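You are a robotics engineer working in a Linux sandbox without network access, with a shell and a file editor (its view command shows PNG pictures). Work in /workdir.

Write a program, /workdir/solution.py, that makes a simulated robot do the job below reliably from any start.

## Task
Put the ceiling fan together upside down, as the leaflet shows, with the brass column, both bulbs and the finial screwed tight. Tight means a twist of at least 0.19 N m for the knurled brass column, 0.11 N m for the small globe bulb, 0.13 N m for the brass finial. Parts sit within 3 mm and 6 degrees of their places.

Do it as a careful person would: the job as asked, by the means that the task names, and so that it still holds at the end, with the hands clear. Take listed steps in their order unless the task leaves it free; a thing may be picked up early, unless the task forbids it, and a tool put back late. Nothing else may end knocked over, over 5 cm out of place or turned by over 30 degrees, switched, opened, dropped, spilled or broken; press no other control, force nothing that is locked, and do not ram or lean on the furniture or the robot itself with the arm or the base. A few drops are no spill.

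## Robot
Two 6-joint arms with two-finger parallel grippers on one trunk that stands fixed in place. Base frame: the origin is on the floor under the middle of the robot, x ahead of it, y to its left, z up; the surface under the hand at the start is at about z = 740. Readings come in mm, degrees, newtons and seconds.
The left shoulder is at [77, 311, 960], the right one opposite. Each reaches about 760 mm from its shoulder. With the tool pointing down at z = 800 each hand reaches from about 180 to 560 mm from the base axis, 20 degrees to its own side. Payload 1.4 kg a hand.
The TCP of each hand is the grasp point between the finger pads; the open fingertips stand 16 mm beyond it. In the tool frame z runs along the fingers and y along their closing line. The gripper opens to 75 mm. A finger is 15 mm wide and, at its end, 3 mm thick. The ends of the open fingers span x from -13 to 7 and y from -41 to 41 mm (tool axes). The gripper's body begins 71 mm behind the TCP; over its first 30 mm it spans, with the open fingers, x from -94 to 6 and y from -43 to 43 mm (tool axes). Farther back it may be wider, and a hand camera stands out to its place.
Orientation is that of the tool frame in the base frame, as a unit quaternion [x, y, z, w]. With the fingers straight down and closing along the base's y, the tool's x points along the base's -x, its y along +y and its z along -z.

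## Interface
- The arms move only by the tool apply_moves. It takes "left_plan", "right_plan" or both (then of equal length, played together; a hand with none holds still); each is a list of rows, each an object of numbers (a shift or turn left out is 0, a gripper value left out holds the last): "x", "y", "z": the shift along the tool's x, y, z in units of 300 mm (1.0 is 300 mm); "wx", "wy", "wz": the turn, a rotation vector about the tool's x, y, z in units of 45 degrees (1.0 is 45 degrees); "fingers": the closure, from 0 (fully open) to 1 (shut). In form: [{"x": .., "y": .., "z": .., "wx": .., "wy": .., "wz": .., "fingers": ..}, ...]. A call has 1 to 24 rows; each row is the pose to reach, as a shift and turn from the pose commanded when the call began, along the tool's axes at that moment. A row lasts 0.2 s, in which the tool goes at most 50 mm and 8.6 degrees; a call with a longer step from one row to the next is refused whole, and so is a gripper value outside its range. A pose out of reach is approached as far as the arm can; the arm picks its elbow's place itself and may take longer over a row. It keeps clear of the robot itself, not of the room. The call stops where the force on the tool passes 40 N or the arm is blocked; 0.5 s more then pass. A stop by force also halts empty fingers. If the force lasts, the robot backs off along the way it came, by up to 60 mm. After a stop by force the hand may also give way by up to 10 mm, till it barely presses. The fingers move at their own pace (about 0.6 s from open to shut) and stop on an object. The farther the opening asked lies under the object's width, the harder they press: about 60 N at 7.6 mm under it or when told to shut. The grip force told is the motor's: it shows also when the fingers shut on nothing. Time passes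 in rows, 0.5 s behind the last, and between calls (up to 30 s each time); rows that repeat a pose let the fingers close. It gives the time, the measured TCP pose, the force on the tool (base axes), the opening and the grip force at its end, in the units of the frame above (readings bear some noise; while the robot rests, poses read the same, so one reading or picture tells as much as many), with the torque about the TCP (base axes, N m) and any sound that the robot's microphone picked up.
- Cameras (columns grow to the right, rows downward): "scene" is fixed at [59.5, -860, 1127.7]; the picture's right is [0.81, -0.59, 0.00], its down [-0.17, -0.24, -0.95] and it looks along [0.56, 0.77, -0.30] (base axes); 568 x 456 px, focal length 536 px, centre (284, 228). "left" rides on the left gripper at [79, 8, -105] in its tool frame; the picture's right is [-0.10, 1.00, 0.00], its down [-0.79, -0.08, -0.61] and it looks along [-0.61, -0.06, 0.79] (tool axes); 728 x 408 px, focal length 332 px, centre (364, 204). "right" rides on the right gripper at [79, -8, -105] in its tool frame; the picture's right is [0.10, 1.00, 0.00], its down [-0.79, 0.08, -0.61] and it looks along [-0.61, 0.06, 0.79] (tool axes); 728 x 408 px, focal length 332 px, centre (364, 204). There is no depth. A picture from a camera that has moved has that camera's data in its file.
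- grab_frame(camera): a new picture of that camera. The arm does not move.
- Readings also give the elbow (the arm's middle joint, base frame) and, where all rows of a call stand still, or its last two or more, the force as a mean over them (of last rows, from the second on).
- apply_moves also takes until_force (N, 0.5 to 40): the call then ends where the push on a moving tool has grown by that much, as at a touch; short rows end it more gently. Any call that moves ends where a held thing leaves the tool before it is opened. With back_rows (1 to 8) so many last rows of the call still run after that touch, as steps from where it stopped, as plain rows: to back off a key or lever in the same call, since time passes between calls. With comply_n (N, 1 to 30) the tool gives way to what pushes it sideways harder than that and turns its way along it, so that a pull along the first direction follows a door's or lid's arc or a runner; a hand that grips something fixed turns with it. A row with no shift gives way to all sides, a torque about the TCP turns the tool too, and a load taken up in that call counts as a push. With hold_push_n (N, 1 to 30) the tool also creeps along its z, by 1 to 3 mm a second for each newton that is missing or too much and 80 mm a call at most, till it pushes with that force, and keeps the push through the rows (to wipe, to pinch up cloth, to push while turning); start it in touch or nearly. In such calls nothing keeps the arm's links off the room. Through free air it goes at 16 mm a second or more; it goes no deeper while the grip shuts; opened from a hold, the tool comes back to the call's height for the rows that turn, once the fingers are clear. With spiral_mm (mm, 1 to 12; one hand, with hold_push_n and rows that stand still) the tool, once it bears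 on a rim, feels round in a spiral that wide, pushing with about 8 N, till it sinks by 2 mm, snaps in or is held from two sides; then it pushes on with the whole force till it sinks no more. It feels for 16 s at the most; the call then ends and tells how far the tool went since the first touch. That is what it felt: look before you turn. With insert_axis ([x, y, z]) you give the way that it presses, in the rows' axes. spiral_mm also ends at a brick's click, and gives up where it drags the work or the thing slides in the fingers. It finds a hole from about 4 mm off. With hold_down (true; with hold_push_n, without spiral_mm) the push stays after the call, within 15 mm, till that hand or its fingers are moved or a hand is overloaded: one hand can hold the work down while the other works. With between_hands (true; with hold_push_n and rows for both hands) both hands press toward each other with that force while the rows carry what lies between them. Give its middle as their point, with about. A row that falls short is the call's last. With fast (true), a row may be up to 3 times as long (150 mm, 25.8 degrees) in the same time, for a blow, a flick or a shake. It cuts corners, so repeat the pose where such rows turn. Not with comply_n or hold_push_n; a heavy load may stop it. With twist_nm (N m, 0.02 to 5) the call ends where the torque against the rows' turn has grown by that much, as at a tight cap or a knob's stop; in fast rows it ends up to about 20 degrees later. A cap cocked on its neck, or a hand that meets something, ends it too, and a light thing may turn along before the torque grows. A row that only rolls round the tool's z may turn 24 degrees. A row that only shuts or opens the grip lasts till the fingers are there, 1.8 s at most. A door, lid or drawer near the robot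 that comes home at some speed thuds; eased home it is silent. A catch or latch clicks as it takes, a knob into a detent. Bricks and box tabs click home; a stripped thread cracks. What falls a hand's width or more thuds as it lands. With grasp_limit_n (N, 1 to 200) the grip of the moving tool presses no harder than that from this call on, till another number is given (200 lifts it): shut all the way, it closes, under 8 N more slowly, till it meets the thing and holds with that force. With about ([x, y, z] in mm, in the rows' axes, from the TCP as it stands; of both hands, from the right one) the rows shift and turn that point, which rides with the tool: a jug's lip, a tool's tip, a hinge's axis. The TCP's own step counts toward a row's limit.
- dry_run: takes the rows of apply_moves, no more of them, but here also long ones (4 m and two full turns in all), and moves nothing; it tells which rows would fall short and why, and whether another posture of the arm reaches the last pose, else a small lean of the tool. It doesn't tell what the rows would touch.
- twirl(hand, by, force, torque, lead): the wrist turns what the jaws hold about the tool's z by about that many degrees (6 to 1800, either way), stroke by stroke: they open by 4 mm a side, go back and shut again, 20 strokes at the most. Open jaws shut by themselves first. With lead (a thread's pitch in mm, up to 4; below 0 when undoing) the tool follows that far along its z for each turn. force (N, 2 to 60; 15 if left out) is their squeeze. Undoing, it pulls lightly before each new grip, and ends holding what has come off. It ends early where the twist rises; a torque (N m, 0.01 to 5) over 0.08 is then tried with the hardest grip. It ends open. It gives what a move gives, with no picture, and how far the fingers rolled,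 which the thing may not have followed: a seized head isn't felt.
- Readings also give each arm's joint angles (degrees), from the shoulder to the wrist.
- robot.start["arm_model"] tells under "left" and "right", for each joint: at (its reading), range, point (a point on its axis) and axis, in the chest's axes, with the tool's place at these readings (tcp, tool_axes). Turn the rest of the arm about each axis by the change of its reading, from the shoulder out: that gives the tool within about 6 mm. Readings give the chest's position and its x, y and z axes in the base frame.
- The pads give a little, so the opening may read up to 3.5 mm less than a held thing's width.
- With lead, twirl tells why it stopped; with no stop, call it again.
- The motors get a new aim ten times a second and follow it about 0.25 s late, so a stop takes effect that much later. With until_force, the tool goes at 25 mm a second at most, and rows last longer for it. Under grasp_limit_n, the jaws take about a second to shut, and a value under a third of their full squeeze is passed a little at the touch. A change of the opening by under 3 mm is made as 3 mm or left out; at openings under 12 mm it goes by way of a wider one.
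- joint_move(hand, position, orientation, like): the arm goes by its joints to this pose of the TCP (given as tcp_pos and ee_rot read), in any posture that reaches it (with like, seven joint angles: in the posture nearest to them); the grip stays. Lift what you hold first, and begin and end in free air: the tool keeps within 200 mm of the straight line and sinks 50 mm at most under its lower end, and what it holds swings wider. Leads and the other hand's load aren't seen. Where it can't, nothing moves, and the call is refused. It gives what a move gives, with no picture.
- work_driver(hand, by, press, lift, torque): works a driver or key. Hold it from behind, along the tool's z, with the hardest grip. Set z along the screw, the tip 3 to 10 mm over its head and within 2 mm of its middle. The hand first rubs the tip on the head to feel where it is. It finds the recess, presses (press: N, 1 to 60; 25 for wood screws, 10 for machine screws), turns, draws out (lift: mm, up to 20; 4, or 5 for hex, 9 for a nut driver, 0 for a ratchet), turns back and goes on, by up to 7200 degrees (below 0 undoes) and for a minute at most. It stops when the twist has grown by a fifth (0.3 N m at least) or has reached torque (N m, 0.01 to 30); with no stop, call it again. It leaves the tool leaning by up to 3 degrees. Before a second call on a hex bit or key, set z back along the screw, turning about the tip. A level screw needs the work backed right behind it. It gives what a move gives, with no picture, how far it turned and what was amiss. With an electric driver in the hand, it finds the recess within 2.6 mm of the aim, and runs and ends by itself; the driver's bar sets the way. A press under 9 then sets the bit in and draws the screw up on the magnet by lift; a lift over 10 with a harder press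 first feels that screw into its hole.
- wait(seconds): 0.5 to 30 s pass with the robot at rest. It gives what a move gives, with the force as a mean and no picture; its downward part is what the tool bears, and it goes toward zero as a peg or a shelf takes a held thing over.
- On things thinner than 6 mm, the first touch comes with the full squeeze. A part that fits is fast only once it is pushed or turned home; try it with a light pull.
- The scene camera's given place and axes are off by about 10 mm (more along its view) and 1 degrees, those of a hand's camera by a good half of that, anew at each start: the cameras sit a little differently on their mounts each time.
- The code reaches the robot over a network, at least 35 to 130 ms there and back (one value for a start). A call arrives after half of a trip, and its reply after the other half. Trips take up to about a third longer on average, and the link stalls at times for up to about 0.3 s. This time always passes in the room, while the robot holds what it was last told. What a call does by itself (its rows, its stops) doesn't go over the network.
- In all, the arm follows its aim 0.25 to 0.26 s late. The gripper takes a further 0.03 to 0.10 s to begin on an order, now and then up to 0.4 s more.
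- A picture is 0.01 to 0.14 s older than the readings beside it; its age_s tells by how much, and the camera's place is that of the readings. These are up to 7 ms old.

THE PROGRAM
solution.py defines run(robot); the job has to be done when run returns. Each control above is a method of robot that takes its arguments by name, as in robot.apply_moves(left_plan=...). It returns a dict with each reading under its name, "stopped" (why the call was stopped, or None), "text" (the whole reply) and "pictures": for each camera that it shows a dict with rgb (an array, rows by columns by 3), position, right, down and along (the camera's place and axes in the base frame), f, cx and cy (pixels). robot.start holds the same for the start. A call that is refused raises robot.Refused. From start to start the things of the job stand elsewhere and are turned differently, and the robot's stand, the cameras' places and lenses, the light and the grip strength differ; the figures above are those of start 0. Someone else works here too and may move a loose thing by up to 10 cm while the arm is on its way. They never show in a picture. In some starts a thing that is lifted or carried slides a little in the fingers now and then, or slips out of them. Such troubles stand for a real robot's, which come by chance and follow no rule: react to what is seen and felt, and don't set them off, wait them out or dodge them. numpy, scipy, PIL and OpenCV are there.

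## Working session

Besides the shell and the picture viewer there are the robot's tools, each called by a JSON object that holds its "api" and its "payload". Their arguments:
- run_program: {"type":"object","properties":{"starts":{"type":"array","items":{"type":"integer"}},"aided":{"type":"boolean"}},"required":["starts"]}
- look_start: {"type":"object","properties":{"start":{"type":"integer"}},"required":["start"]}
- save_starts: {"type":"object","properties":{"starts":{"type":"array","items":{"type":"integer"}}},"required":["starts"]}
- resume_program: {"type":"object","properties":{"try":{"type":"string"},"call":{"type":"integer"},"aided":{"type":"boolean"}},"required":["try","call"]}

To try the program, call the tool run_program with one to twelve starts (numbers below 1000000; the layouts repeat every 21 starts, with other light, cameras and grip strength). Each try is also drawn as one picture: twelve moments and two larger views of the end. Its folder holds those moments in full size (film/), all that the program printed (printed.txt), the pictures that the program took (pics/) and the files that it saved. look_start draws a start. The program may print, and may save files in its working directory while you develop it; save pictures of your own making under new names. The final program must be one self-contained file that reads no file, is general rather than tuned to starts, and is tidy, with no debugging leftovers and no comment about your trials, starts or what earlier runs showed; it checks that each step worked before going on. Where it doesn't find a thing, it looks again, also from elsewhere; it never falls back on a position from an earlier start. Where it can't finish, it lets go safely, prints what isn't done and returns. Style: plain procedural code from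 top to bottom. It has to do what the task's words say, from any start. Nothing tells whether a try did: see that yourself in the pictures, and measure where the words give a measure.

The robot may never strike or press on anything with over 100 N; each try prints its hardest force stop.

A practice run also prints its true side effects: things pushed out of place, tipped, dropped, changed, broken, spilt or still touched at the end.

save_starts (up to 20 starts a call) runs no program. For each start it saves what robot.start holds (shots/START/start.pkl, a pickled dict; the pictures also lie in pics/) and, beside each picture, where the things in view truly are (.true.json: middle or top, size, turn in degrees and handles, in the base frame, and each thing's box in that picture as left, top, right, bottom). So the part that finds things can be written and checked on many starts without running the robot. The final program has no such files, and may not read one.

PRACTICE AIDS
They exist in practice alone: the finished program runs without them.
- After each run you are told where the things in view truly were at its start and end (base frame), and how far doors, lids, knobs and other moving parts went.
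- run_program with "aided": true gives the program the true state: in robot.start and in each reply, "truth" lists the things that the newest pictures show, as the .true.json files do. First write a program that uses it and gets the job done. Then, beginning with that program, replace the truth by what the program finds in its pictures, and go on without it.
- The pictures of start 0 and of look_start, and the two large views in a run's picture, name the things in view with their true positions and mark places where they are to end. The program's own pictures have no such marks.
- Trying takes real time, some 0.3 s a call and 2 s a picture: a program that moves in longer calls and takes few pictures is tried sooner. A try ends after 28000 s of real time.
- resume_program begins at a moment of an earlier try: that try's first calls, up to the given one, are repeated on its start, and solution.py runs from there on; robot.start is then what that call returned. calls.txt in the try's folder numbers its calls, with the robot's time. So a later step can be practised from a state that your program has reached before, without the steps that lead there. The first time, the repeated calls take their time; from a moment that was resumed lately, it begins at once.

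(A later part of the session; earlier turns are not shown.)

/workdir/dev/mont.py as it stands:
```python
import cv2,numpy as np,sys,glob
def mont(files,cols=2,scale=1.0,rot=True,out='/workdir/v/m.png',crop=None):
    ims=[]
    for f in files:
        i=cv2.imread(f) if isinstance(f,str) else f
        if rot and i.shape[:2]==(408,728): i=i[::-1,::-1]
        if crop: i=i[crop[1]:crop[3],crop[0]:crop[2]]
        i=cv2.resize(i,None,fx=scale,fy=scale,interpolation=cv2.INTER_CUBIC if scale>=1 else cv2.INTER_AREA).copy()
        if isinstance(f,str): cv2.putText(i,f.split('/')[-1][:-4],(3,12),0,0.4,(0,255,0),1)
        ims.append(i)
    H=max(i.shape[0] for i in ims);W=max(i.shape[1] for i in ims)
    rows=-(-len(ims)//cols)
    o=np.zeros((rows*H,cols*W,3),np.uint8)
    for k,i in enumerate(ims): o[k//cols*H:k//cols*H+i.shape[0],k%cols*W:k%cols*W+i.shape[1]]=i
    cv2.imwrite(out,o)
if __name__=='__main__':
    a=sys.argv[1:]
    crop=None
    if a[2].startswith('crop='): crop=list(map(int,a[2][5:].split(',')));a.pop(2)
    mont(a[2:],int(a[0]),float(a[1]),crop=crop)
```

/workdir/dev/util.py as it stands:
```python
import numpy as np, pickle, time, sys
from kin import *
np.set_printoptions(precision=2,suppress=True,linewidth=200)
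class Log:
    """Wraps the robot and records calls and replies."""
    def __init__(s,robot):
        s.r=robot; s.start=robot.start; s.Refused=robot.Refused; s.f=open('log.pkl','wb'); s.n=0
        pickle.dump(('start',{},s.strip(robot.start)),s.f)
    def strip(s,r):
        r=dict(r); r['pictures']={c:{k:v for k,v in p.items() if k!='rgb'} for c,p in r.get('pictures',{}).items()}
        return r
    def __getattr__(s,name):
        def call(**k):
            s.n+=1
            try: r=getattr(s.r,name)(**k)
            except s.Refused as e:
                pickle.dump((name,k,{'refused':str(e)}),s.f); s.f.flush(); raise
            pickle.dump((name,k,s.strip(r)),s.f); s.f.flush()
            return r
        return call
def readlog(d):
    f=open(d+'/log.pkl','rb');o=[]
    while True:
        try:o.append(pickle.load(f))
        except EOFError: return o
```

```bash
cd /workdir; cat src/l_hand.py src/m_screw.py src/z_run.py
```

```text
# ---------------------------------------------------------------- taking and laying down

def rise(hand, way, least):
    """Moves the hand along a way, by at least so much and on till it has room."""
    angles = angles_for(hand, shift(np.outer(np.arange(10, 141, 10), way)) @ tool_of(hand))
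    room = clearance(hand, angles, scene_of(arm=other_hand(hand)), reach=15)
    blocked = (leeway(angles) < -3) | (room < np.maximum.accumulate(room).clip(0, 8) - 3) & (np.maximum.accumulate(room) > 0)
    scores = np.where(np.maximum.accumulate(blocked), -np.inf, room + np.minimum(np.arange(10, 141, 10), least))
    follow(hand, angles[:scores.argmax() + 1], 0.35, free=False)


def leave(hand):
    rise(hand, retreat(tool_of(hand)), 50)


def approach(hand, name, grasp):
    """Brings the open fingers round a part, by way of a close look at it."""
    park(other_hand(hand))
    set_fingers(hand, GRIPS[kind_of(name)].opening)
    tool = pose_of_frame(name) @ grasp
    way = retreat(tool)
    travel(hand, angles_for(hand, shift(way * LIFTS[-1]) @ tool))
    scan(hand, name)
    if name not in job.frames:
        raise Failed("the %s is not where it was" % name)
    if is_loose(name):
        level(name)
        change = six_of(inv(tool) @ pose_of_frame(name) @ grasp)
        if length(change[:3]) > 15 or length(change[3:]) > 20 or not grasp_comfort(hand, name, pose_of_frame(name), grasp[None])[0]:
            raise Failed("the %s lies otherwise than it seemed" % name)
    slide(hand, shift(way * 18) @ pose_of_frame(name) @ grasp)
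    if look(hand, name).share < 0.25 and is_loose(name):
        raise Failed("the %s is not where it was" % name)
    for _ in range(3):
        slide(hand, pose_of_frame(name) @ grasp, 0.3)
        look(hand, name)
        if length((tool_of(hand) - pose_of_frame(name) @ grasp)[:3, 3]) < 2.2:
            break


def close_on(hand, name, squeeze=None):
    """Shuts the fingers on a part and returns its pose in the hand."""
    own = GRIPS[kind_of(name)]
    set_fingers(hand, 0, squeeze or own.squeeze)
    if not grips(hand, name):
        raise Failed("the fingers did not get the %s" % name)
    hold = inv(tool_of(hand)) @ pose_of_frame(name)
    return shift(-apply(hold, own.point) * Y) @ hold


def take(hand, name, grasp):
    approach(hand, name, grasp)
    if is_loose(name):
        job.taken_from = pose_of_frame(name)
    attach(name, hand, close_on(hand, name), [1.5, 0.7, 1.5, 2, 3, 2])
    rise(hand, Z, 40)
    check_hold(hand, name)


def posture_for(hand, name, pose):
    """The angles at which the held part has this pose."""
    return angles_for(hand, pose @ inv(job.frames[name][1]))


def carry(hand, name, pose):
    travel(hand, posture_for(hand, name, pose))
    check_hold(hand, name)


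def lay_down(hand, name, pose):
    """Lays the held part on the felt. The fingers stay round it till it has come to rest."""
    own = GRIPS[kind_of(name)]
    carry(hand, name, shift(35 * Z) @ pose)
    for height, push in ((6, 0), (-1.5, 1.5)):
        slide(hand, shift(height * Z) @ pose @ inv(job.frames[name][1]), 0.25, push=-push * Z, free=not push)
    laid = shift(((pose_of_frame(name) - pose)[:3, 3]) * [1, 1, 0]) @ pose
    set_fingers(hand, own.width + 4)
    attach(name, *resting_place(name, inv(pose_of_frame("board")) @ laid))
    pause(1)
    set_fingers(hand, own.opening)
    look(hand, name)
    leave(hand)
    scan(hand, name)


def plan_move(name):
    """The hand, grasp and new pose with which a loose part is best moved."""
    level(name)
    grasps, merit = moving_grasps(name)
    return best_move(name, HANDS, grasps, [merit * grasp_comfort(hand, name, pose_of_frame(name), grasps) for hand in HANDS])[1:]


def move_aside(name):
    hand, grasp, pose = plan_move(name)
    if hand is None:
        raise Failed("the %s is out of reach" % name)
    take(hand, name, grasp)
    lay_down(hand, name, pose)


def shove(goal):
    """Slides and turns the motor to a pose by its spindle."""
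    for _ in range(6):
        miss = six_of(inv(goal) @ pose_of_frame("motor"))
        if length(miss[:2]) < 7 and abs(miss[5]) < 4:
            return
        hand, grasp, pose = best_shove(goal)
        if hand is None:
            break
        approach(hand, "motor", grasp)
        hold = close_on(hand, "motor")
        for effort in (1, 1.25, 1.5, 1.8):
            now = tool_of(hand) @ hold
            way = np.r_[(pose - now)[:2, 3], np.radians(turn_of(pose @ inv(now))[2]) * 45]
            if length(way[:2]) < 4 and abs(way[2]) < 2:
                break
            push = effort * unit(way) * [8, 8, 0.33]
            slide(hand, pose @ inv(hold), 0.35, push=push * [1, 1, 0], twist=push[2], free=False)
        follow(hand, [job.angles[hand]], free=False)
        now = inv(pose_of_frame("board")) @ tool_of(hand) @ hold
        set_fingers(hand, GRIPS["motor"].opening)
        attach("motor", "board", shift(now[:3, 3] * [1, 1, 0]) @ spin(Z, heading(now[:3, 0])), [5, 5, 0.2, 0.1, 0.1, 4])
        look(hand)
        leave(hand)
        scan(hand)
    raise Failed("the motor can't be brought into place")


# ---------------------------------------------------------------- seating a part

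def seat_pose(name):
    """The part's seat, turned as the part now is, as far as it may be."""
    carrier, pose = job.seats[name]
    pose = pose_of_frame(carrier) @ pose
    turned = heading((inv(pose) @ pose_of_frame(name))[:3, 0])
    return pose @ spin(Z, turned if is_round(name) else turned - wrap(turned, 180))


def offset(name):
    """Where a part's tip is from its place in the seat, and how the part is turned from that."""
    pose, now, tip = seat_pose(name), pose_of_frame(name), SEATS[kind_of(name)].tip
    return np.r_[apply(now, tip) - apply(pose, tip), turn_of(now @ inv(pose))]


def tip_rates(hand, name, angles):
    """How the held part's tip moves with each joint, in mm a degree."""
    links = true_links(hand, angles)
    tip = apply(links[6] @ job.frames[name][1], SEATS[kind_of(name)].tip)
    return np.radians(np.cross(joint_axes(links), tip - links[:6, :3, 3])).T


def look_twice(hand, name):
    """Looks at the held part with both cameras."""
    check_hold(hand, name)
    look(other_hand(hand), name)


def hover_posture(hand, name):
    """The posture from which the shoulder alone brings the part down into the mouth of its seat."""
    angles = posture_for(hand, name, shift(SEATS[kind_of(name)].entry * Z) @ seat_pose(name))
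    angles[1] += 7 / tip_rates(hand, name, angles)[2, 1]
    return angles


def line_up(hand, name):
    """Brings the part just over the mouth of its seat: first with all joints, then finely with the wrist."""
    own = SEATS[kind_of(name)]
    slide(hand, true_links(hand, hover_posture(hand, name) - [0.3, 0.6, 0.6, 0.7, 0.6, 0.6])[6], 0.3)
    look_twice(hand, name)
    for _ in range(4):
        goal = hover_posture(hand, name)
        settle(hand, goal)
        errors = job.angles[hand] - goal
        miss = tip_rates(hand, name, goal) @ errors
        if length(miss[:2]) < 2.5 and abs(miss[2]) < 3 and np.abs(errors).max() < 0.7:
            break
    look_twice(hand, name)
    for _ in range(10):
        rates = tip_rates(hand, name, job.angles[hand])
        trim = np.linalg.solve(rates[:, [1, 3, 4]], own.entry * Z - offset(name)[:3])[1:]
        misses = (rates[:2, 3:5] - np.outer(rates[:2, 1], rates[2, 3:5]) / rates[2, 1]) * trim
        if length(misses.sum(1)) < own.slack:
            break
        settle(hand, job.angles[hand] + np.r_[0, 0, 0, trim, 0], 3 + np.flatnonzero(length(misses.T) > 0.45 * own.slack))


def sink(hand, name, depth):
    """Lowers the held part with the shoulder alone."""
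    rows = 3 + int(abs(depth) / 6)
    change = np.eye(6)[1] * -depth / tip_rates(hand, name, job.angles[hand])[2, 1]
    drive(hand, job.angles[hand] + np.outer(np.arange(1, rows + 1) / rows, change), free=False)


def rub(hand, name):
    """Rubs a part that rests on the rim of its seat from side to side, so that it finds its way in."""
    rates = tip_rates(hand, name, job.angles[hand])
    out, sweeps = unit(-rates[:, 3] * [1, 1, 0]), np.arange(1, 19) / 3
    way = np.outer(sweeps / 3, out) + np.outer(1.6 * np.arcsin(np.sin(sweeps * np.pi)), np.cross(Z, out)) - 2.5 * Z
    rows = np.tile(job.angles[hand], (len(way), 1))
    rows[:, [1, 3, 4]] += np.linalg.solve(rates[:, [1, 3, 4]], way.T).T
    drive(hand, rows, push=-Z, free=False)


def enter(hand, name):
    """Gets the held part into the mouth of its seat."""
    own = SEATS[kind_of(name)]
    enough = own.entry - (0.6 if kind_of(name) in THREADS else 3.5)
    for _ in range(6):
        line_up(hand, name)
        for _ in range(2):
            sink(hand, name, offset(name)[2] - own.entry + 7)
            if not own.entry - 5 < offset(name)[2] < own.entry - 2:
                break
        if offset(name)[2] > enough:
            rub(hand, name)
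        look_twice(hand, name)
        if offset(name)[2] < enough and length(offset(name)[:2]) < 2 + 2 * own.slack:
            return
        slide(hand, shift(16 * Z) @ tool_of(hand), 0.3, free=False)
    raise Failed("the %s won't go in" % name)


def lower(hand, name):
    """Lets an entered part down onto its seat, pressing harder where it catches."""
    push = 1
    while push < 9:
        height = offset(name)[2]
        goal = shift(max(height - 20, -2) * Z) @ seat_pose(name)
        slide(hand, goal @ inv(job.frames[name][1]), 0.15, push=-push * Z, free=False)
        if not 1 < offset(name)[2] < height - 3:
            look_twice(hand, name)
            if offset(name)[2] < 1.5:
                return
            push *= 2
    raise Failed("the %s won't go down" % name)


def let_go(hand, name, swung=0):
    """Opens the fingers from a part that the fan now bears, and takes the hand away."""
    carrier = job.seats[name][0]
    height = max(offset(name)[2], 0) if kind_of(name) in THREADS else 0
    pose = shift(height * Z) @ inv(pose_of_frame(carrier)) @ seat_pose(name)
    set_fingers(hand, GRIPS[kind_of(name)].width + 12)
    attach(name, carrier, pose, SEATS[kind_of(name)].play)
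    look(hand, name)
    if swung:
        swing(hand, name, -swung, 0.8)
    leave(hand)
    seen = look(hand, name)
    if seen.share < 0.25 and seen.amount > plain_amount(name):
        forget(name)
        raise Failed("the %s has not stayed in its seat" % name)


# ---------------------------------------------------------------- screwing
# The arms can't stand a hand upright over the fan, so a slanting hand swings round the part's axis.

def swing(hand, name, angle, pace, **options):
    """Swings the hand round a part's axis. Tells whether it got to the end."""
    turns = spin(Z, np.linspace(0, angle, int(abs(angle) / 3) + 2)[1:], seat_pose(name)[:3, 3])
    try:
        follow(hand, angles_for(hand, turns @ tool_of(hand)), pace, free=False, **options)
    except Failed:
        return False
    return True


def start_thread(hand, name):
    """Turns an entered part till its thread bites, and tries that with a light pull. Returns the angle."""
    park(other_hand(hand))
    turns = spin(Z, -np.arange(5, 180, 5), seat_pose(name)[:3, 3])
    easy = comfort_at_fan(hand, name, [turns @ tool_of(hand)]) > 0.08
    angle = -5 * max(1, np.cumprod(easy).sum())
    swing(hand, name, angle, 0.5, push=-2 * Z)
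    angles, height = job.angles[hand], offset(name)[2]
    sink(hand, name, -9)
    check_hold(hand, name)
    if offset(name)[2] > height + 4.5:
        raise Failed("the thread of the %s did not bite" % name)
    follow(hand, [angles], 0.3, free=False)
    return angle


def swing_to(hand, name, grasps, goal):
    """Swings the open hand round a part, through a run of grasps to one of them."""
    tools = pose_of_frame(name) @ grasps
    here = length((tools - tool_of(hand))[:, :3, 1]).argmin()
    follow(hand, angles_for(hand, tools[np.linspace(here, goal, abs(goal - here) + 1).round().astype(int)]))
    look(hand, name)


def twist_of(hand):
    """The twist with which the hand is turning clockwise."""
    return job.reply[hand + "_torque"][2]


def screw_tight(name):
    """Screws a part down, stroke by stroke, till it bears more than the tight twist."""
    pitch, tight = THREADS[kind_of(name)]
    hand, grasps = best_stroke(name)
    approach(hand, name, grasps[len(grasps) // 2])
    for _ in range(70):
        swing_to(hand, name, grasps, 0)
        close_on(hand, name, 20)
        begun = tool_of(hand)
        free = swing(hand, name, -5 * (len(grasps) - 1), 0.8, push=-1.5 * Z, twist_nm=0.12)
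        carrier, pose = job.frames[name]
        sunk = -turn_of(tool_of(hand) @ inv(begun))[2] / 360 * pitch
        job.frames[name] = (carrier, shift(-min(sunk, max(offset(name)[2], 0)) * Z) @ pose)
        loosen(name, [0, 0, 0.25, 0, 0, 0])
        done = (not free or twist_of(hand) > 0.1) and tighten(hand, name, tight)
        set_fingers(hand, GRIPS[kind_of(name)].width + 12)
        look(hand, name)
        if done:
            swing_to(hand, name, grasps, len(grasps) // 2)
            return leave(hand)
    raise Failed("the %s does not get tight" % name)


# ---------------------------------------------------------------- the job
# Far sockets are out of reach, so the motor is turned between the paddles. For each paddle in turn:
# how far the motor has been turned by then, and the bearing of its socket.

PADDLE_TURNS = {"paddle 2": (0, -84), "paddle 1": (90, -84), "paddle 3": (78, 84), "paddle 4": (114, -150)}


def clear_hands():
    """Lays down what the hands hold, and takes them out of the way."""
    for hand in HANDS:
        for name in riders(hand):
            if not grips(hand, name):
                forget(name)
                continue
            rise(hand, Z, 20)
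            pose = best_move(name, [hand], inv(job.frames[name][1])[None], [np.ones(1)])[3]
            lay_down(hand, name, job.taken_from if pose is None else pose)
        if job.reply[hand + "_grasp_force"] > 2:
            set_fingers(hand, min(opening_of(hand) + 12, 75))
        if clearance(hand, job.angles[hand], scene_of()) < 12:
            leave(hand)
    for hand in HANDS:
        park(hand)
        scan(hand)


def persist(step, *arguments):
    """Tries a step again and again, clearing the hands in between."""
    for tries_left in range(8, -1, -1):
        try:
            if tries_left < 8:
                clear_hands()
            return step(*arguments)
        except Failed:
            if not tries_left:
                raise


def make_ready(name):
    """Moves a part that is in the fan's way, or that could not be taken once the paddles are on."""
    for _ in range(3):
        find(name)
        level(name)
        in_way = gap_of(name, pose_of_frame(name), swept_by_fan(), 10) < 6
        if not in_way and later_comfort(name, pose_of_frame(name)) >= 0.12:
            return
        hand, grasp, pose = plan_move(name)
        if hand is None or not in_way and later_comfort(name, pose) < 0.12:
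            return
        take(hand, name, grasp)
        lay_down(hand, name, pose)


def tidy():
    for name in ORDER[4:]:
        persist(make_ready, name)


def choose_seat(name):
    own, bearing = SEATS[kind_of(name)], heading(pose_of_frame("motor")[:3, 0])
    pose = shift(own.height * Z)
    if name == "pan":
        pose = pose @ spin(Z, -90 * round(bearing / 90))
    if kind_of(name) == "bulb":
        side = np.sign(pose_of_frame("pan")[1, 1]) * mirror(hands_for(name)[0])[1]
        pose = pose @ shift(side * LAMP_AT * Y)
    job.seats[name] = (own.carrier, pose)


def put_in(name):
    """Takes a part, if need be by way of a handier spot, and seats it in the fan."""
    find(name)
    score, hand, grasp = best_fitting_grasp(name)
    if score < 0.02:
        move_aside(name)
        score, hand, grasp = best_fitting_grasp(name)
    if hand is None:
        raise Failed("no hand can bring the %s to its seat" % name)
    take(hand, name, grasp)
    score, pose = best_seat_pose(hand, name, inv(job.frames[name][1]))
    if not score:
        raise Failed("the %s sits badly in the hand" % name)
    carry(hand, name, shift(SEATS[kind_of(name)].above * Z) @ pose)
    watch(other_hand(hand), name, pose)
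    look(other_hand(hand), name)
    enter(hand, name)
    if kind_of(name) in THREADS:
        let_go(hand, name, start_thread(hand, name))
    else:
        lower(hand, name)
        let_go(hand, name)


def fit_paddle(name, nominal):
    find(name)
    shove(best_stand(name, nominal))
    put_in(name)


def fit_paddles():
    choose_site()
    bearing = heading(pose_of_frame("motor")[:3, 0])
    first = bearing + wrap(PADDLE_TURNS["paddle 2"][1] - 45 - bearing, 90)
    for name, (turned, bearing) in PADDLE_TURNS.items():
        socket = 45 + 90 * round((bearing - first - turned - 45) / 90)
        job.seats[name] = ("motor", spin(Z, socket) @ shift(SOCKET_AT, 0, SEATS["paddle"].height))
        tidy()
        persist(fit_paddle, name, job.site @ spin(Z, first + turned))
        job.done.append(name)
    tidy()
    persist(shove, job.site @ spin(Z, first + turned))


def fit_part(name):
    choose_seat(name)
    persist(put_in, name)
    if kind_of(name) in THREADS:
        persist(screw_tight, name)
    job.done.append(name)


def sort_bulbs():
    """Gives the bulb that lies farther to the left to the left hand."""
    if pose_of_frame("bulb 1")[1, 3] > pose_of_frame("bulb 2")[1, 3]:
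        for table in (job.frames, job.slots):
            table["bulb 1"], table["bulb 2"] = table["bulb 2"], table["bulb 1"]


def begin(robot):
    job.robot, job.done, job.seats, job.last_seen, job.aims = robot, [], {}, {}, {}
    job.more_lead = {hand: np.zeros((2, 6)) for hand in HANDS}
    begin_tracking(robot.start)
    for hand in HANDS:
        aim_at_rest(hand)


def run(robot):
    begin(robot)
    try:
        persist(survey)
        for name in NAMES:
            persist(find, name)
        sort_bulbs()
        fit_paddles()
        for name in ORDER[4:]:
            fit_part(name)
    except Failed as trouble:
        print("Stopped, as %s. Not done: %s." % (trouble, ", ".join(name for name in ORDER if name not in job.done)))
    try:
        persist(clear_hands)
    except Failed as trouble:
        print("The hands are not clear, as %s." % trouble)
```

```bash
cd /workdir; cat solution.py; cat dev/head.py dev/hooks.py dev/fake.py dev/both.sh dev/tr.sh dev/sub.py
```

```text
exec(open('/workdir/dev/head.py').read())
def tighten(hand,name,tight):
    look(hand,name);say('TIGHTEN',fmt(offset(name)),true_of('motor',kind_of(name)))
    for tw in (0.1,0.15,0.2,0.25,0.3,0.3):
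        y=heading(tool_of(hand)[:3,1])
        swing(hand,name,-3,0.15,twist=-tw);look(hand,name);say('  twist',tw,'went %.1f'%(heading(tool_of(hand)[:3,1])-y),true_of('motor',kind_of(name)))
        if tw==0.15 and twist_of(hand)<0.1: return False
    follow(hand,[job.angles[hand]],free=False)
    return True
def hands_for(name): return HANDS
def choose_seat(name):
    own, bearing = SEATS[kind_of(name)], heading(pose_of_frame("motor")[:3, 0])
    pose = shift(own.height * Z)
    if name == "pan": pose = pose @ spin(Z, -90 * round(bearing / 90))
    if kind_of(name) == "bulb": pose = pose @ shift(np.sign(pose_of_frame("pan")[1, 1]) * (1 if name=='bulb 2' else -1) * LAMP_AT * Y)
    job.seats[name] = (own.carrier, pose)
_st=start_thread
def start_thread(hand,name):
    angles, height = job.angles[hand], offset(name)[2]
    sink(hand,name,-6);look_twice(hand,name);say('PULL BEFORE TURNING rose %.1f'%(offset(name)[2]-height),true_of(kind_of(name)))
    if offset(name)[2]>height+2: enter(hand,name)
    else: follow(hand, [angles], 0.3, free=False)
    return _st(hand,name)
exec(compile(open('/workdir/dev/hooks.py').read(),'hooks','exec'))
_sw=swing_to
def swing_to(h,n,*a): _sw(h,n,*a);say('at start',fmt(offset(n)),true_of('motor',kind_of(n)))
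def body(robot):
    begin(robot);survey()
    for name in NAMES: persist(find,name)
    sort_bulbs();choose_site();say('site',brief(job.site))
    tidy()
    b=heading(pose_of_frame('motor')[:3,0]);persist(shove,job.site@spin(Z,b+wrap(75-b,90)))
    for name in ORDER[4:]: fit_part(name)
    persist(clear_hands)
_go=run
def run(robot): _go(robot,body)
import os,sys,shutil
os.environ['OMP_NUM_THREADS']=os.environ['OPENBLAS_NUM_THREADS']='1'
sys.path.insert(0,'/workdir/dev')
exec(open('/workdir/dev/lib.py').read())
cv2.setNumThreads(1)
"""Development hooks: logging of looks and moves. exec'd into the program's globals."""
import copy,traceback
DEV=SimpleNamespace(f=None,n=0,open=None,seen=[],depth=0,truth=[],t0=time.time())
def flush_look():
    if DEV.open:
        cam,before,meta=DEV.open;DEV.open=None
        say('#%d'%DEV.n,cam[0].upper(),'; '.join(s for _,s in DEV.seen))
        after=dict(frames=dict(job.frames),errors=dict(job.errors))
        with open('looks.pkl','ab') as f: pickle.dump((DEV.n,cam,[n for n,_ in DEV.seen],before,after,meta,DEV.truth),f)
def say(*a):
    flush_look()
    if DEV.f is None: DEV.f=open('trace.txt','w')
    print('%6.1f'%job.reply['t']+' '*DEV.depth,*a,file=DEV.f,flush=True)
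def state(h):
    r=job.reply;return 'F%s M%s o%.1f g%.0f'%(fmt(r.get(h+'_mean force',r[h+'_contact_force'])),fmt(r[h+'_torque'],2),r[h+'_opening'],r[h+'_grasp_force'])
def fmt(v,d=1): return '['+' '.join('%g'%(round(float(x),d)+0.0) for x in np.ravel(v))+']'
def snapshot(): return {k:copy.deepcopy(v) for k,v in vars(job).items() if k not in('robot','reply')}|{'reply':{k:v for k,v in job.reply.items() if k not in('pictures','truth')}}
_sight=sight
def sight(picture,camera,name,*a,**k):
    before=pose_of_frame(name);eye=pose_of_frame(camera+' camera');out=_sight(picture,camera,name,*a,**k)
    m=middle_of(name);d=apply(inv(pose_of_frame(camera+' camera'))@pose_of_frame(name),m)-apply(inv(eye)@before,m)
    if out.amount>8: DEV.seen.append((name,'%s %d/%.2f%s'%(name.replace('paddle ','P').replace('bulb ','B'),out.amount,out.share,fmt(d) if length(d)>.75 else '')))
    return out
def picture_from(hand):
    flush_look();r=job.robot.grab_frame(camera=hand);p=r['pictures'][hand];DEV.n+=1;DEV.seen=[];DEV.truth=r.get('truth',[])
    os.makedirs('j',exist_ok=True);cv2.imwrite('j/%d.jpg'%DEV.n,p['rgb'][...,::-1],[cv2.IMWRITE_JPEG_QUALITY,96,cv2.IMWRITE_JPEG_SAMPLING_FACTOR,cv2.IMWRITE_JPEG_SAMPLING_FACTOR_444])
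    before=snapshot();before['cov']=before['cov'].astype(np.float32);DEV.open=(hand,before,{k:p[k] for k in('f','cx','cy')})
    return prepare(p)
def true_of(*kinds): return ' '.join('%s%s y%g t%g'%(KIND[t['name']],fmt(t['centre']),t['yaw'],t['tilt']) for t in DEV.truth if KIND.get(t['name']) in kinds)
_take_readings=take_readings
def take_readings(reply):
    flush_look();_take_readings(reply)
    for line in reply['text'].split('\n'):
        if re.search('sound|heard|microphone|click|crack|thud',line): say('SOUND',line)
    if reply.get('stopped'): say('STOPPED',reply['stopped'])
import re
def brief(a):
    if isinstance(a,np.ndarray): return fmt(six_of(a),0) if a.shape==(4,4) else fmt(a,1) if a.size<7 else '..'
    return '%.3g'%a if isinstance(a,float) else getattr(a,'__name__',str(a))
def traced(fname,enter=True,after=None):
    f=globals()[fname]
    def g(*a,**k):
        label=fname+' '+' '.join(brief(x) for x in a)
        if enter: say('>',label)
        DEV.depth+=enter
        try: r=f(*a,**k)
        except Failed as e:
            if not hasattr(e,'said'): say('FAILED in',fname,':',e);e.said=True
            raise
        finally: DEV.depth-=enter
        if after: say('=',fname,after(r,*a))
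        return r
    g.__name__=fname;globals()[fname]=g
def at_seat(r,h,n,*a): return fmt(offset(n))+' '+state(h) if n in job.frames else ''
def held(h): return riders(h)[0] if riders(h) else None
for _n in ('put_in','screw_tight','clear_hands','shove','take','lay_down','enter','survey'): traced(_n)
for _n in ('line_up','sink','rub','lower','start_thread'): traced(_n,False,at_seat)
traced('swing',False,lambda r,h,n,ang,*a:'%s %g yaw %.1f '%(r,ang,heading(tool_of(h)[:3,1])-90)+at_seat(r,h,n))
traced('let_go',False,lambda r,h,n,*a:at_seat(r,h,n)+' '+true_of('motor',kind_of(n)))
traced('look_twice',False,at_seat)
traced('settle',False,lambda r,h,g,*a:fmt(job.angles[h]-g,2)+(fmt(offset(held(h))) if held(h) in job.seats else ''))
traced('close_on',False,lambda r,h,n,*a:state(h)+' '+fmt(six_of(r))+' '+true_of(kind_of(n),'motor'))
traced('forget',False,lambda r,n:n)
traced('best_fitting_grasp',False,lambda r,n:'%.2f %s %s'%(r[0],r[1],brief(pose_of_frame(n)@r[2]) if r[1] else ''))
traced('plan_move',False,lambda r,n:'%s %s -> %s'%(n,r[0],brief(r[2]) if r[0] else ''))
traced('best_seat_pose',False,None)
traced('best_stroke',False,lambda r,n:'%s %d deg pitch %.0f'%(r[0],5*len(r[1])-5,angle_between(r[1][0][:3,2],-Z)))
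def checkpoint(label):
    with open('state_%s.pkl'%label.replace(' ',''),'wb') as f: pickle.dump((job.robot.n,snapshot()),f)
    say('CHECKPOINT',label,'call',job.robot.n,'cpu %.0f real %.0f'%(time.process_time(),time.time()-DEV.t0))
def resume(robot,run,label):
    n,s=pickle.load(open('/workdir/runs/%s/state_%s.pkl'%(run,label),'rb'))
    for k,v in s.items(): setattr(job,k,v)
    job.robot=Log(robot);job.robot.n=n
_persist=persist
def persist(step,*a):
    if step.__name__ in('put_in','screw_tight','shove','fit_paddle'): checkpoint(step.__name__[:3]+'_'+(a[0] if isinstance(a[0],str) else str(len(job.done))))
    return _persist(step,*a)
_run=run
def run(robot,body=None):
    try: (body or _run)(Log(robot))
    except Exception as e: say('CRASH',traceback.format_exc());print('CRASH',repr(e))
    say('END',job.done,'cpu %.0f real %.0f'%(time.process_time(),time.time()-DEV.t0))
"""kinematic run of the whole program with perfect perception: python fake.py "[0,1]" seed [v]"""
import os;os.environ['OMP_NUM_THREADS']=os.environ['OPENBLAS_NUM_THREADS']='1'
exec(open('/workdir/dev/y1.py').read().split("if __name__")[0].replace('from lib import *',"exec(open('/workdir/dev/lib.py').read())"))
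V=len(sys.argv)>3;OUT=[];CLOCK=[0]
def note(*a):
    OUT.append(' '.join(map(str,a)))
    if V: print('%5.0f'%CLOCK[0],*a,flush=True)
good=SimpleNamespace(share=.7,amount=100,evidence=10)
def drive(hand,angles,push=0*Z,twist=0.,free=True,**k):
    angles=np.asarray(angles);CLOCK[0]+=.2*(len(angles)+3)+.6
    if leeway(angles).min()<-4: note('LIMIT',hand,leeway(angles).min().round(1),sys._getframe(2).f_code.co_name,sys._getframe(3).f_code.co_name)
    job.angles[hand]=angles[-1].clip(LOWEST,HIGHEST)
    pts=points_of(bodies_of(hand)[1:5],true_links(hand,angles.clip(LOWEST,HIGHEST))).astype(np.float32)
    for n,sc in [(n,[body_of(n)]) for n in parts() if n not in(CUR[0],*riders(hand))]+[('arm',arm_shapes(other_hand(hand)))]:
        g=gaps(pts,sc,5).min()
        if g<(0.5 if CUR[0]!='washer' else -1.5): note('NEAR',hand,n,g.round(1),sys._getframe(2).f_code.co_name,sys._getframe(3).f_code.co_name,CUR[0])
CUR=[None]
def set_fingers(hand,opening,squeeze=200): job.reply[hand+'_opening']=opening or GRIPS[kind_of(CUR[0])].width-1;job.reply[hand+'_grasp_force']=0 if opening else 20;CLOCK[0]+=1.4
def pause(s=.5): pass
def picture_from(h): return None
def sight(*a,**k): return good
def seek(*a): pass
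def check_hold(h,n): pass
def tighten(*a): return True
def twist_of(h): return 1
_approach=approach
def approach(h,n,g): CUR[0]=n;_approach(h,n,g)
_sink=sink
def sink(h,n,d):
    if d>0: _sink(h,n,min(d,offset(n)[2]-SEATS[kind_of(n)].entry+(1.5 if kind_of(n) in THREADS else 9)))
def wrapf(name,post=None):
    f=globals()[name]
    def g(*a,**k):
        try: r=f(*a,**k)
        except Failed as e:
            if not hasattr(e,'s'): e.s=1;note('FAILED',name,e)
            raise
        if post: post(r,*a)
        return r
    globals()[name]=g
for n in 'route approach put_in shove enter screw_tight move_aside'.split(): wrapf(n)
wrapf('lay_down',lambda r,h,n,p:note('%s->%s%s'%(n,p[:2,3].round().astype(int),'^' if p[2,2]>.99 else '')))
wrapf('best_stand',lambda r,n,p:(V or np.abs(r-p).max()>.01) and note(n,'stand',six_of(shift(-p[:3,3])@r@inv(p)@shift(p[:3,3]))[[0,1,5]].round().astype(int)))
wrapf('best_fitting_grasp',lambda r,n:(V or r[0]<.2) and note('%s %s%.2f'%(n,(r[1] or '-')[0],r[0])))
wrapf('best_stroke',lambda r,n:(V or len(r[1])<20) and note('stroke %s %s%d'%(n,r[0][0],5*len(r[1])-5)))
wrapf('viewpoint',lambda r,*a:r is None and note('no view',CUR[0]))
for k in eval(sys.argv[1]):
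    _s=sight;t0=time.time();OUT.clear();CLOCK[0]=0;setup(k,k+int(sys.argv[2]));job.last_seen={}
    def begin(robot): pass
    run(None);print(k,'robot %.0f s, cpu %.0f s:'%(CLOCK[0],time.time()-t0),'' if V else ' | '.join(dict.fromkeys(OUT)).replace('paddle ','P').replace('bulb ','B'),flush=True)
cd /workdir/dev
(timeout 570 python fake.py "list($1)[::2]" $2 > /tmp/f0.txt 2>&1) & timeout 570 python fake.py "list($1)[1::2]" $2 > /tmp/f1.txt 2>&1; wait; cat /tmp/f0.txt /tmp/f1.txt | sed 's/Not done.*//' | cut -c1-${3:-420}
# tr.sh run [from to] : trace without looks
awk -v a=${2:-0} -v b=${3:-99999} '$1+0>=a && $1+0<=b' /workdir/runs/$1/trace.txt | grep -v -E '^ *[0-9.]+ +#' | cut -c1-${4:-170}
def sub(f,a,b,n=1):
    f='/workdir/src/'+f if '/' not in f else f
    s=open(f).read(); assert a in s,(f,a); open(f,'w').write(s.replace(a,b,n))
def cut(f,start,end,new):
    """replace from start up to (not including) end; end None = file end"""
    f='/workdir/src/'+f if '/' not in f else f
    s=open(f).read(); a=s.index(start); b=len(s) if end is None else s.index(end,a+1); open(f,'w').write(s[:a]+new+s[b:])
def func(f,name,new):
    """replace a top-level function"""
    import re
    f='/workdir/src/'+f if '/' not in f else f
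    s=open(f).read(); a=s.index('\ndef '+name+'(')+1; m=re.compile(r'\n\n\n(?=\S)').search(s,a); b=m.start()+1 if m else len(s)
    new=new.strip('\n')
    open(f,'w').write(s[:a]+new+'\n'+s[b:] if new else (s[:a]+s[b+2:] if m else s[:a].rstrip('\n')+'\n'))
```

```bash
cd /workdir; ls runs; cat dev/lib.py | head -80; for s in 12 15 17; do grep -E 'CHECKPOINT|END' runs/015_start$s/trace.txt | head -12; ls runs/015_start$s/j | wc -l; done
```

```text
002_start1
004_start0
005_start0
006_start1
006_start2
006_start3
006_start4
007_start7
007_start9
008_start0
009_start7
010_start0
010_start1
010_start2
010_start3
010_start4
011_start1
011_start7
012_start12
012_start15
012_start17
012_start8
013_start0
013_start1
013_start2
013_start3
013_start4
013_start6
014_start21
014_start23
014_start24
014_start25
014_start27
014_start31
014_start35
014_start37
014_start39
014_start41
015_start12
015_start15
015_start17
import glob,json,pickle,sys,os,time
for _f in sorted(glob.glob('/workdir/src/*.py')): exec(compile(open(_f).read(),_f,'exec'))
np.set_printoptions(precision=2,suppress=True,linewidth=200)
from mont import mont
from util import Log
def rawpic(path):
    j=json.load(open(path[:-4]+'.json')); j['rgb']=cv2.imread(path)[...,::-1]; return j
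def loadpic(path):
    j=rawpic(path); p=prepare(j); p['path']=path; p['raw']=j['rgb']; return p
def readlog(d):
    f=open(d+'/log.pkl','rb');o=[]
    while True:
        try:o.append(pickle.load(f))
        except Exception: return o
def shot_truth(k):
    T={}
    for c in ('scene','left','right'):
        for t in json.load(open(f'/workdir/shots/{k}/pics/000_{c}.true.json'))['things']:
            if all(u['centre']!=t['centre'] for u in T.setdefault(t['name'],[])): T[t['name']].append(t)
    return T
def plot(panels,cols=3,W=420,H=300,out='/workdir/v/m.png'):
    """panels: list of (title,[(x,y,bgr,line)])"""
    ims=[]
    for title,series in panels:
        im=np.full((H,W,3),255,np.uint8);xs=np.concatenate([s[0] for s in series]);ys=np.concatenate([s[1] for s in series])
        lo=np.array([xs.min(),ys.min()]);hi=np.array([xs.max(),ys.max()]);sp=(hi-lo)+1e-9;lo=lo-.05*sp;sp=sp*1.1
        f=lambda x,y:(int((x-lo[0])/sp[0]*(W-1)),int(H-1-(y-lo[1])/sp[1]*(H-1)))
        for a in (0,1):
            st=10**np.floor(np.log10(sp[a]/3));st*=1 if sp[a]/st<9 else 2 if sp[a]/st<18 else 5
            for v in np.arange(np.ceil(lo[a]/st),(lo[a]+sp[a])/st)*st:
                p=f(v,v);c=(150,)*3 if abs(v)<1e-9 else (225,)*3
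                cv2.line(im,(p[0],0) if a==0 else (0,p[1]),(p[0],H) if a==0 else (W,p[1]),c);cv2.putText(im,'%g'%round(v,6),(p[0]+2,H-3) if a==0 else (2,p[1]-2),0,.35,(0,0,0))
        for x,y,c,line in series:
            P=[f(a,b) for a,b in zip(x,y)]
            for p in P: cv2.circle(im,p,2,c,-1)
            if line: cv2.polylines(im,[np.array(P)],False,c)
        cv2.putText(im,title,(40,14),0,.5,(0,0,0));cv2.rectangle(im,(0,0),(W-1,H-1),(0,0,0));ims.append(im)
    mont(ims,cols,1,out=out)
COL=[(0,0,255),(255,0,0),(0,160,0),(0,0,0),(200,0,200),(0,160,200)]
def pose_of(r,h):
    T=shift(np.array(r[h+'_tcp_pos']));T[:3,:3]=Rotation.from_quat(r[h+'_ee_rot']).as_matrix();return T
KIND={'ceiling fan motor':'motor','fan paddle':'paddle','hub cover':'cover','lamp pan':'pan','amber lamp shade':'shade','thick black washer':'washer','knurled brass column':'column','small globe bulb':'bulb','brass finial':'finial','tan felt board':'board'}
def draw(pic,camera,names=None,s=1.5,crop=None,rot=True,label=None):
    im=cv2.resize(np.ascontiguousarray(pic['raw'][...,::-1]),None,fx=s,fy=s,interpolation=cv2.INTER_CUBIC)
    back=inv(pose_of_frame(camera+' camera'))
    for n in (parts() if names is None else names):
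        sh,bl=(finger_outline(n,opening_of(n)),[]) if n in HANDS else (SHAPES[kind_of(n)],[(a,back@b,c) for a,b,c in blinds_for(camera,n)])
        T=back@pose_of_frame(n);l=visible_lines(pic,sh,T,bl);px,nn=trace(pic,l,T)
        for p,d,t in zip(px,unit(nn),l['tones']):
            f=lambda p:tuple(int(v) for v in ((p+0.5)*s-0.5)*16)
            cv2.circle(im,f(p),10,(0,255,0),-1,cv2.LINE_AA,4)
            if t: cv2.line(im,f(p),f(p+2*d),(0,255,255),1,cv2.LINE_AA,4)
    if rot and pic['raw'].shape[0]==408: im=im[::-1,::-1]
    if crop: im=im[int(crop[1]*s):int(crop[3]*s),int(crop[0]*s):int(crop[2]*s)]
    im=np.ascontiguousarray(im)
    if label: cv2.putText(im,label,(3,14),0,.5,(0,255,255),1)
    return im
def frames_of(run):
    """yields (call index, last reply, camera, path) for each grab_frame of a logged run"""
    d='/workdir/runs/'+run;log=readlog(d);last=log[0][2]
    files={c:[f for f in sorted(glob.glob(d+'/pics/*_%s.png'%c),key=lambda f:int(os.path.basename(f).split('_')[0]))][1:] for c in ('left','right','scene')}
    for i,(n,k,r) in enumerate(log):
        if 'left_tcp_pos' in r: last=r
        if n=='grab_frame' and files[k['camera']]: yield i,last,k['camera'],files[k['camera']].pop(0)
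def start_of(run):
    d='/workdir/runs/'+run;s=dict(readlog(d)[0][2]);s['pictures']={c:rawpic(f'{d}/pics/000_{c}.png') for c in ('left','right','scene')};return s
def truth_pose(t):
    k=KIND[t['name']];c=np.array(t['centre'])
    if k=='paddle': return shift(c)@spin(Z,t['yaw'])@spin(Y,t['tilt'])@shift(-123.7,0,4.5)
    if k=='board': return shift(c[0],c[1],749)@spin(Z,t['yaw']+90)
    return shift(c[0],c[1],c[2]-t['size'][2]/2 if t['tilt'] else 749)@spin(Z,t['yaw']+90)
def truth_init(things,spread=.5,skip=('bulb','finial')):
    n={}
    for t in things:
        k=KIND.get(t['name'])
        if k is None or k in skip: continue
        n[k]=n.get(k,0)+1;name=k+(' %d'%n[k] if k in('paddle','bulb') else '')
        attach(name,'world',truth_pose(t),[4,4,4,3,3,3] if k=='paddle' or t['tilt'] else [spread,spread,.2,.1,.1,.5])
 174.4 CHECKPOINT sho_0 call 109 cpu 35 real 604
 209.4 CHECKPOINT put_cover call 131 cpu 38 real 755
 259.9 CHECKPOINT put_pan call 166 cpu 42 real 941
 318.6 CHECKPOINT put_column call 205 cpu 47 real 1213
 384.3 CHECKPOINT scr_column call 246 cpu 53 real 1722
 406.0 END ['cover', 'pan'] cpu 54 real 1828
103
 173.3 CHECKPOINT sho_0 call 102 cpu 32 real 554
 599.7 CHECKPOINT put_cover call 441 cpu 68 real 2995
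 646.9 CHECKPOINT put_pan call 476 cpu 72 real 3282
 710.2 CHECKPOINT put_column call 515 cpu 77 real 3611
 779.2 CHECKPOINT scr_column call 555 cpu 83 real 4185
 794.3 END ['cover', 'pan'] cpu 84 real 4242
214
 153.0 CHECKPOINT sho_0 call 90 cpu 26 real 500
 490.4 CHECKPOINT put_cover call 360 cpu 54 real 2537
 535.1 CHECKPOINT put_pan call 394 cpu 57 real 2825
 581.7 CHECKPOINT put_column call 426 cpu 62 real 3081
 612.1 END ['cover', 'pan'] cpu 71 real 3250
182
```

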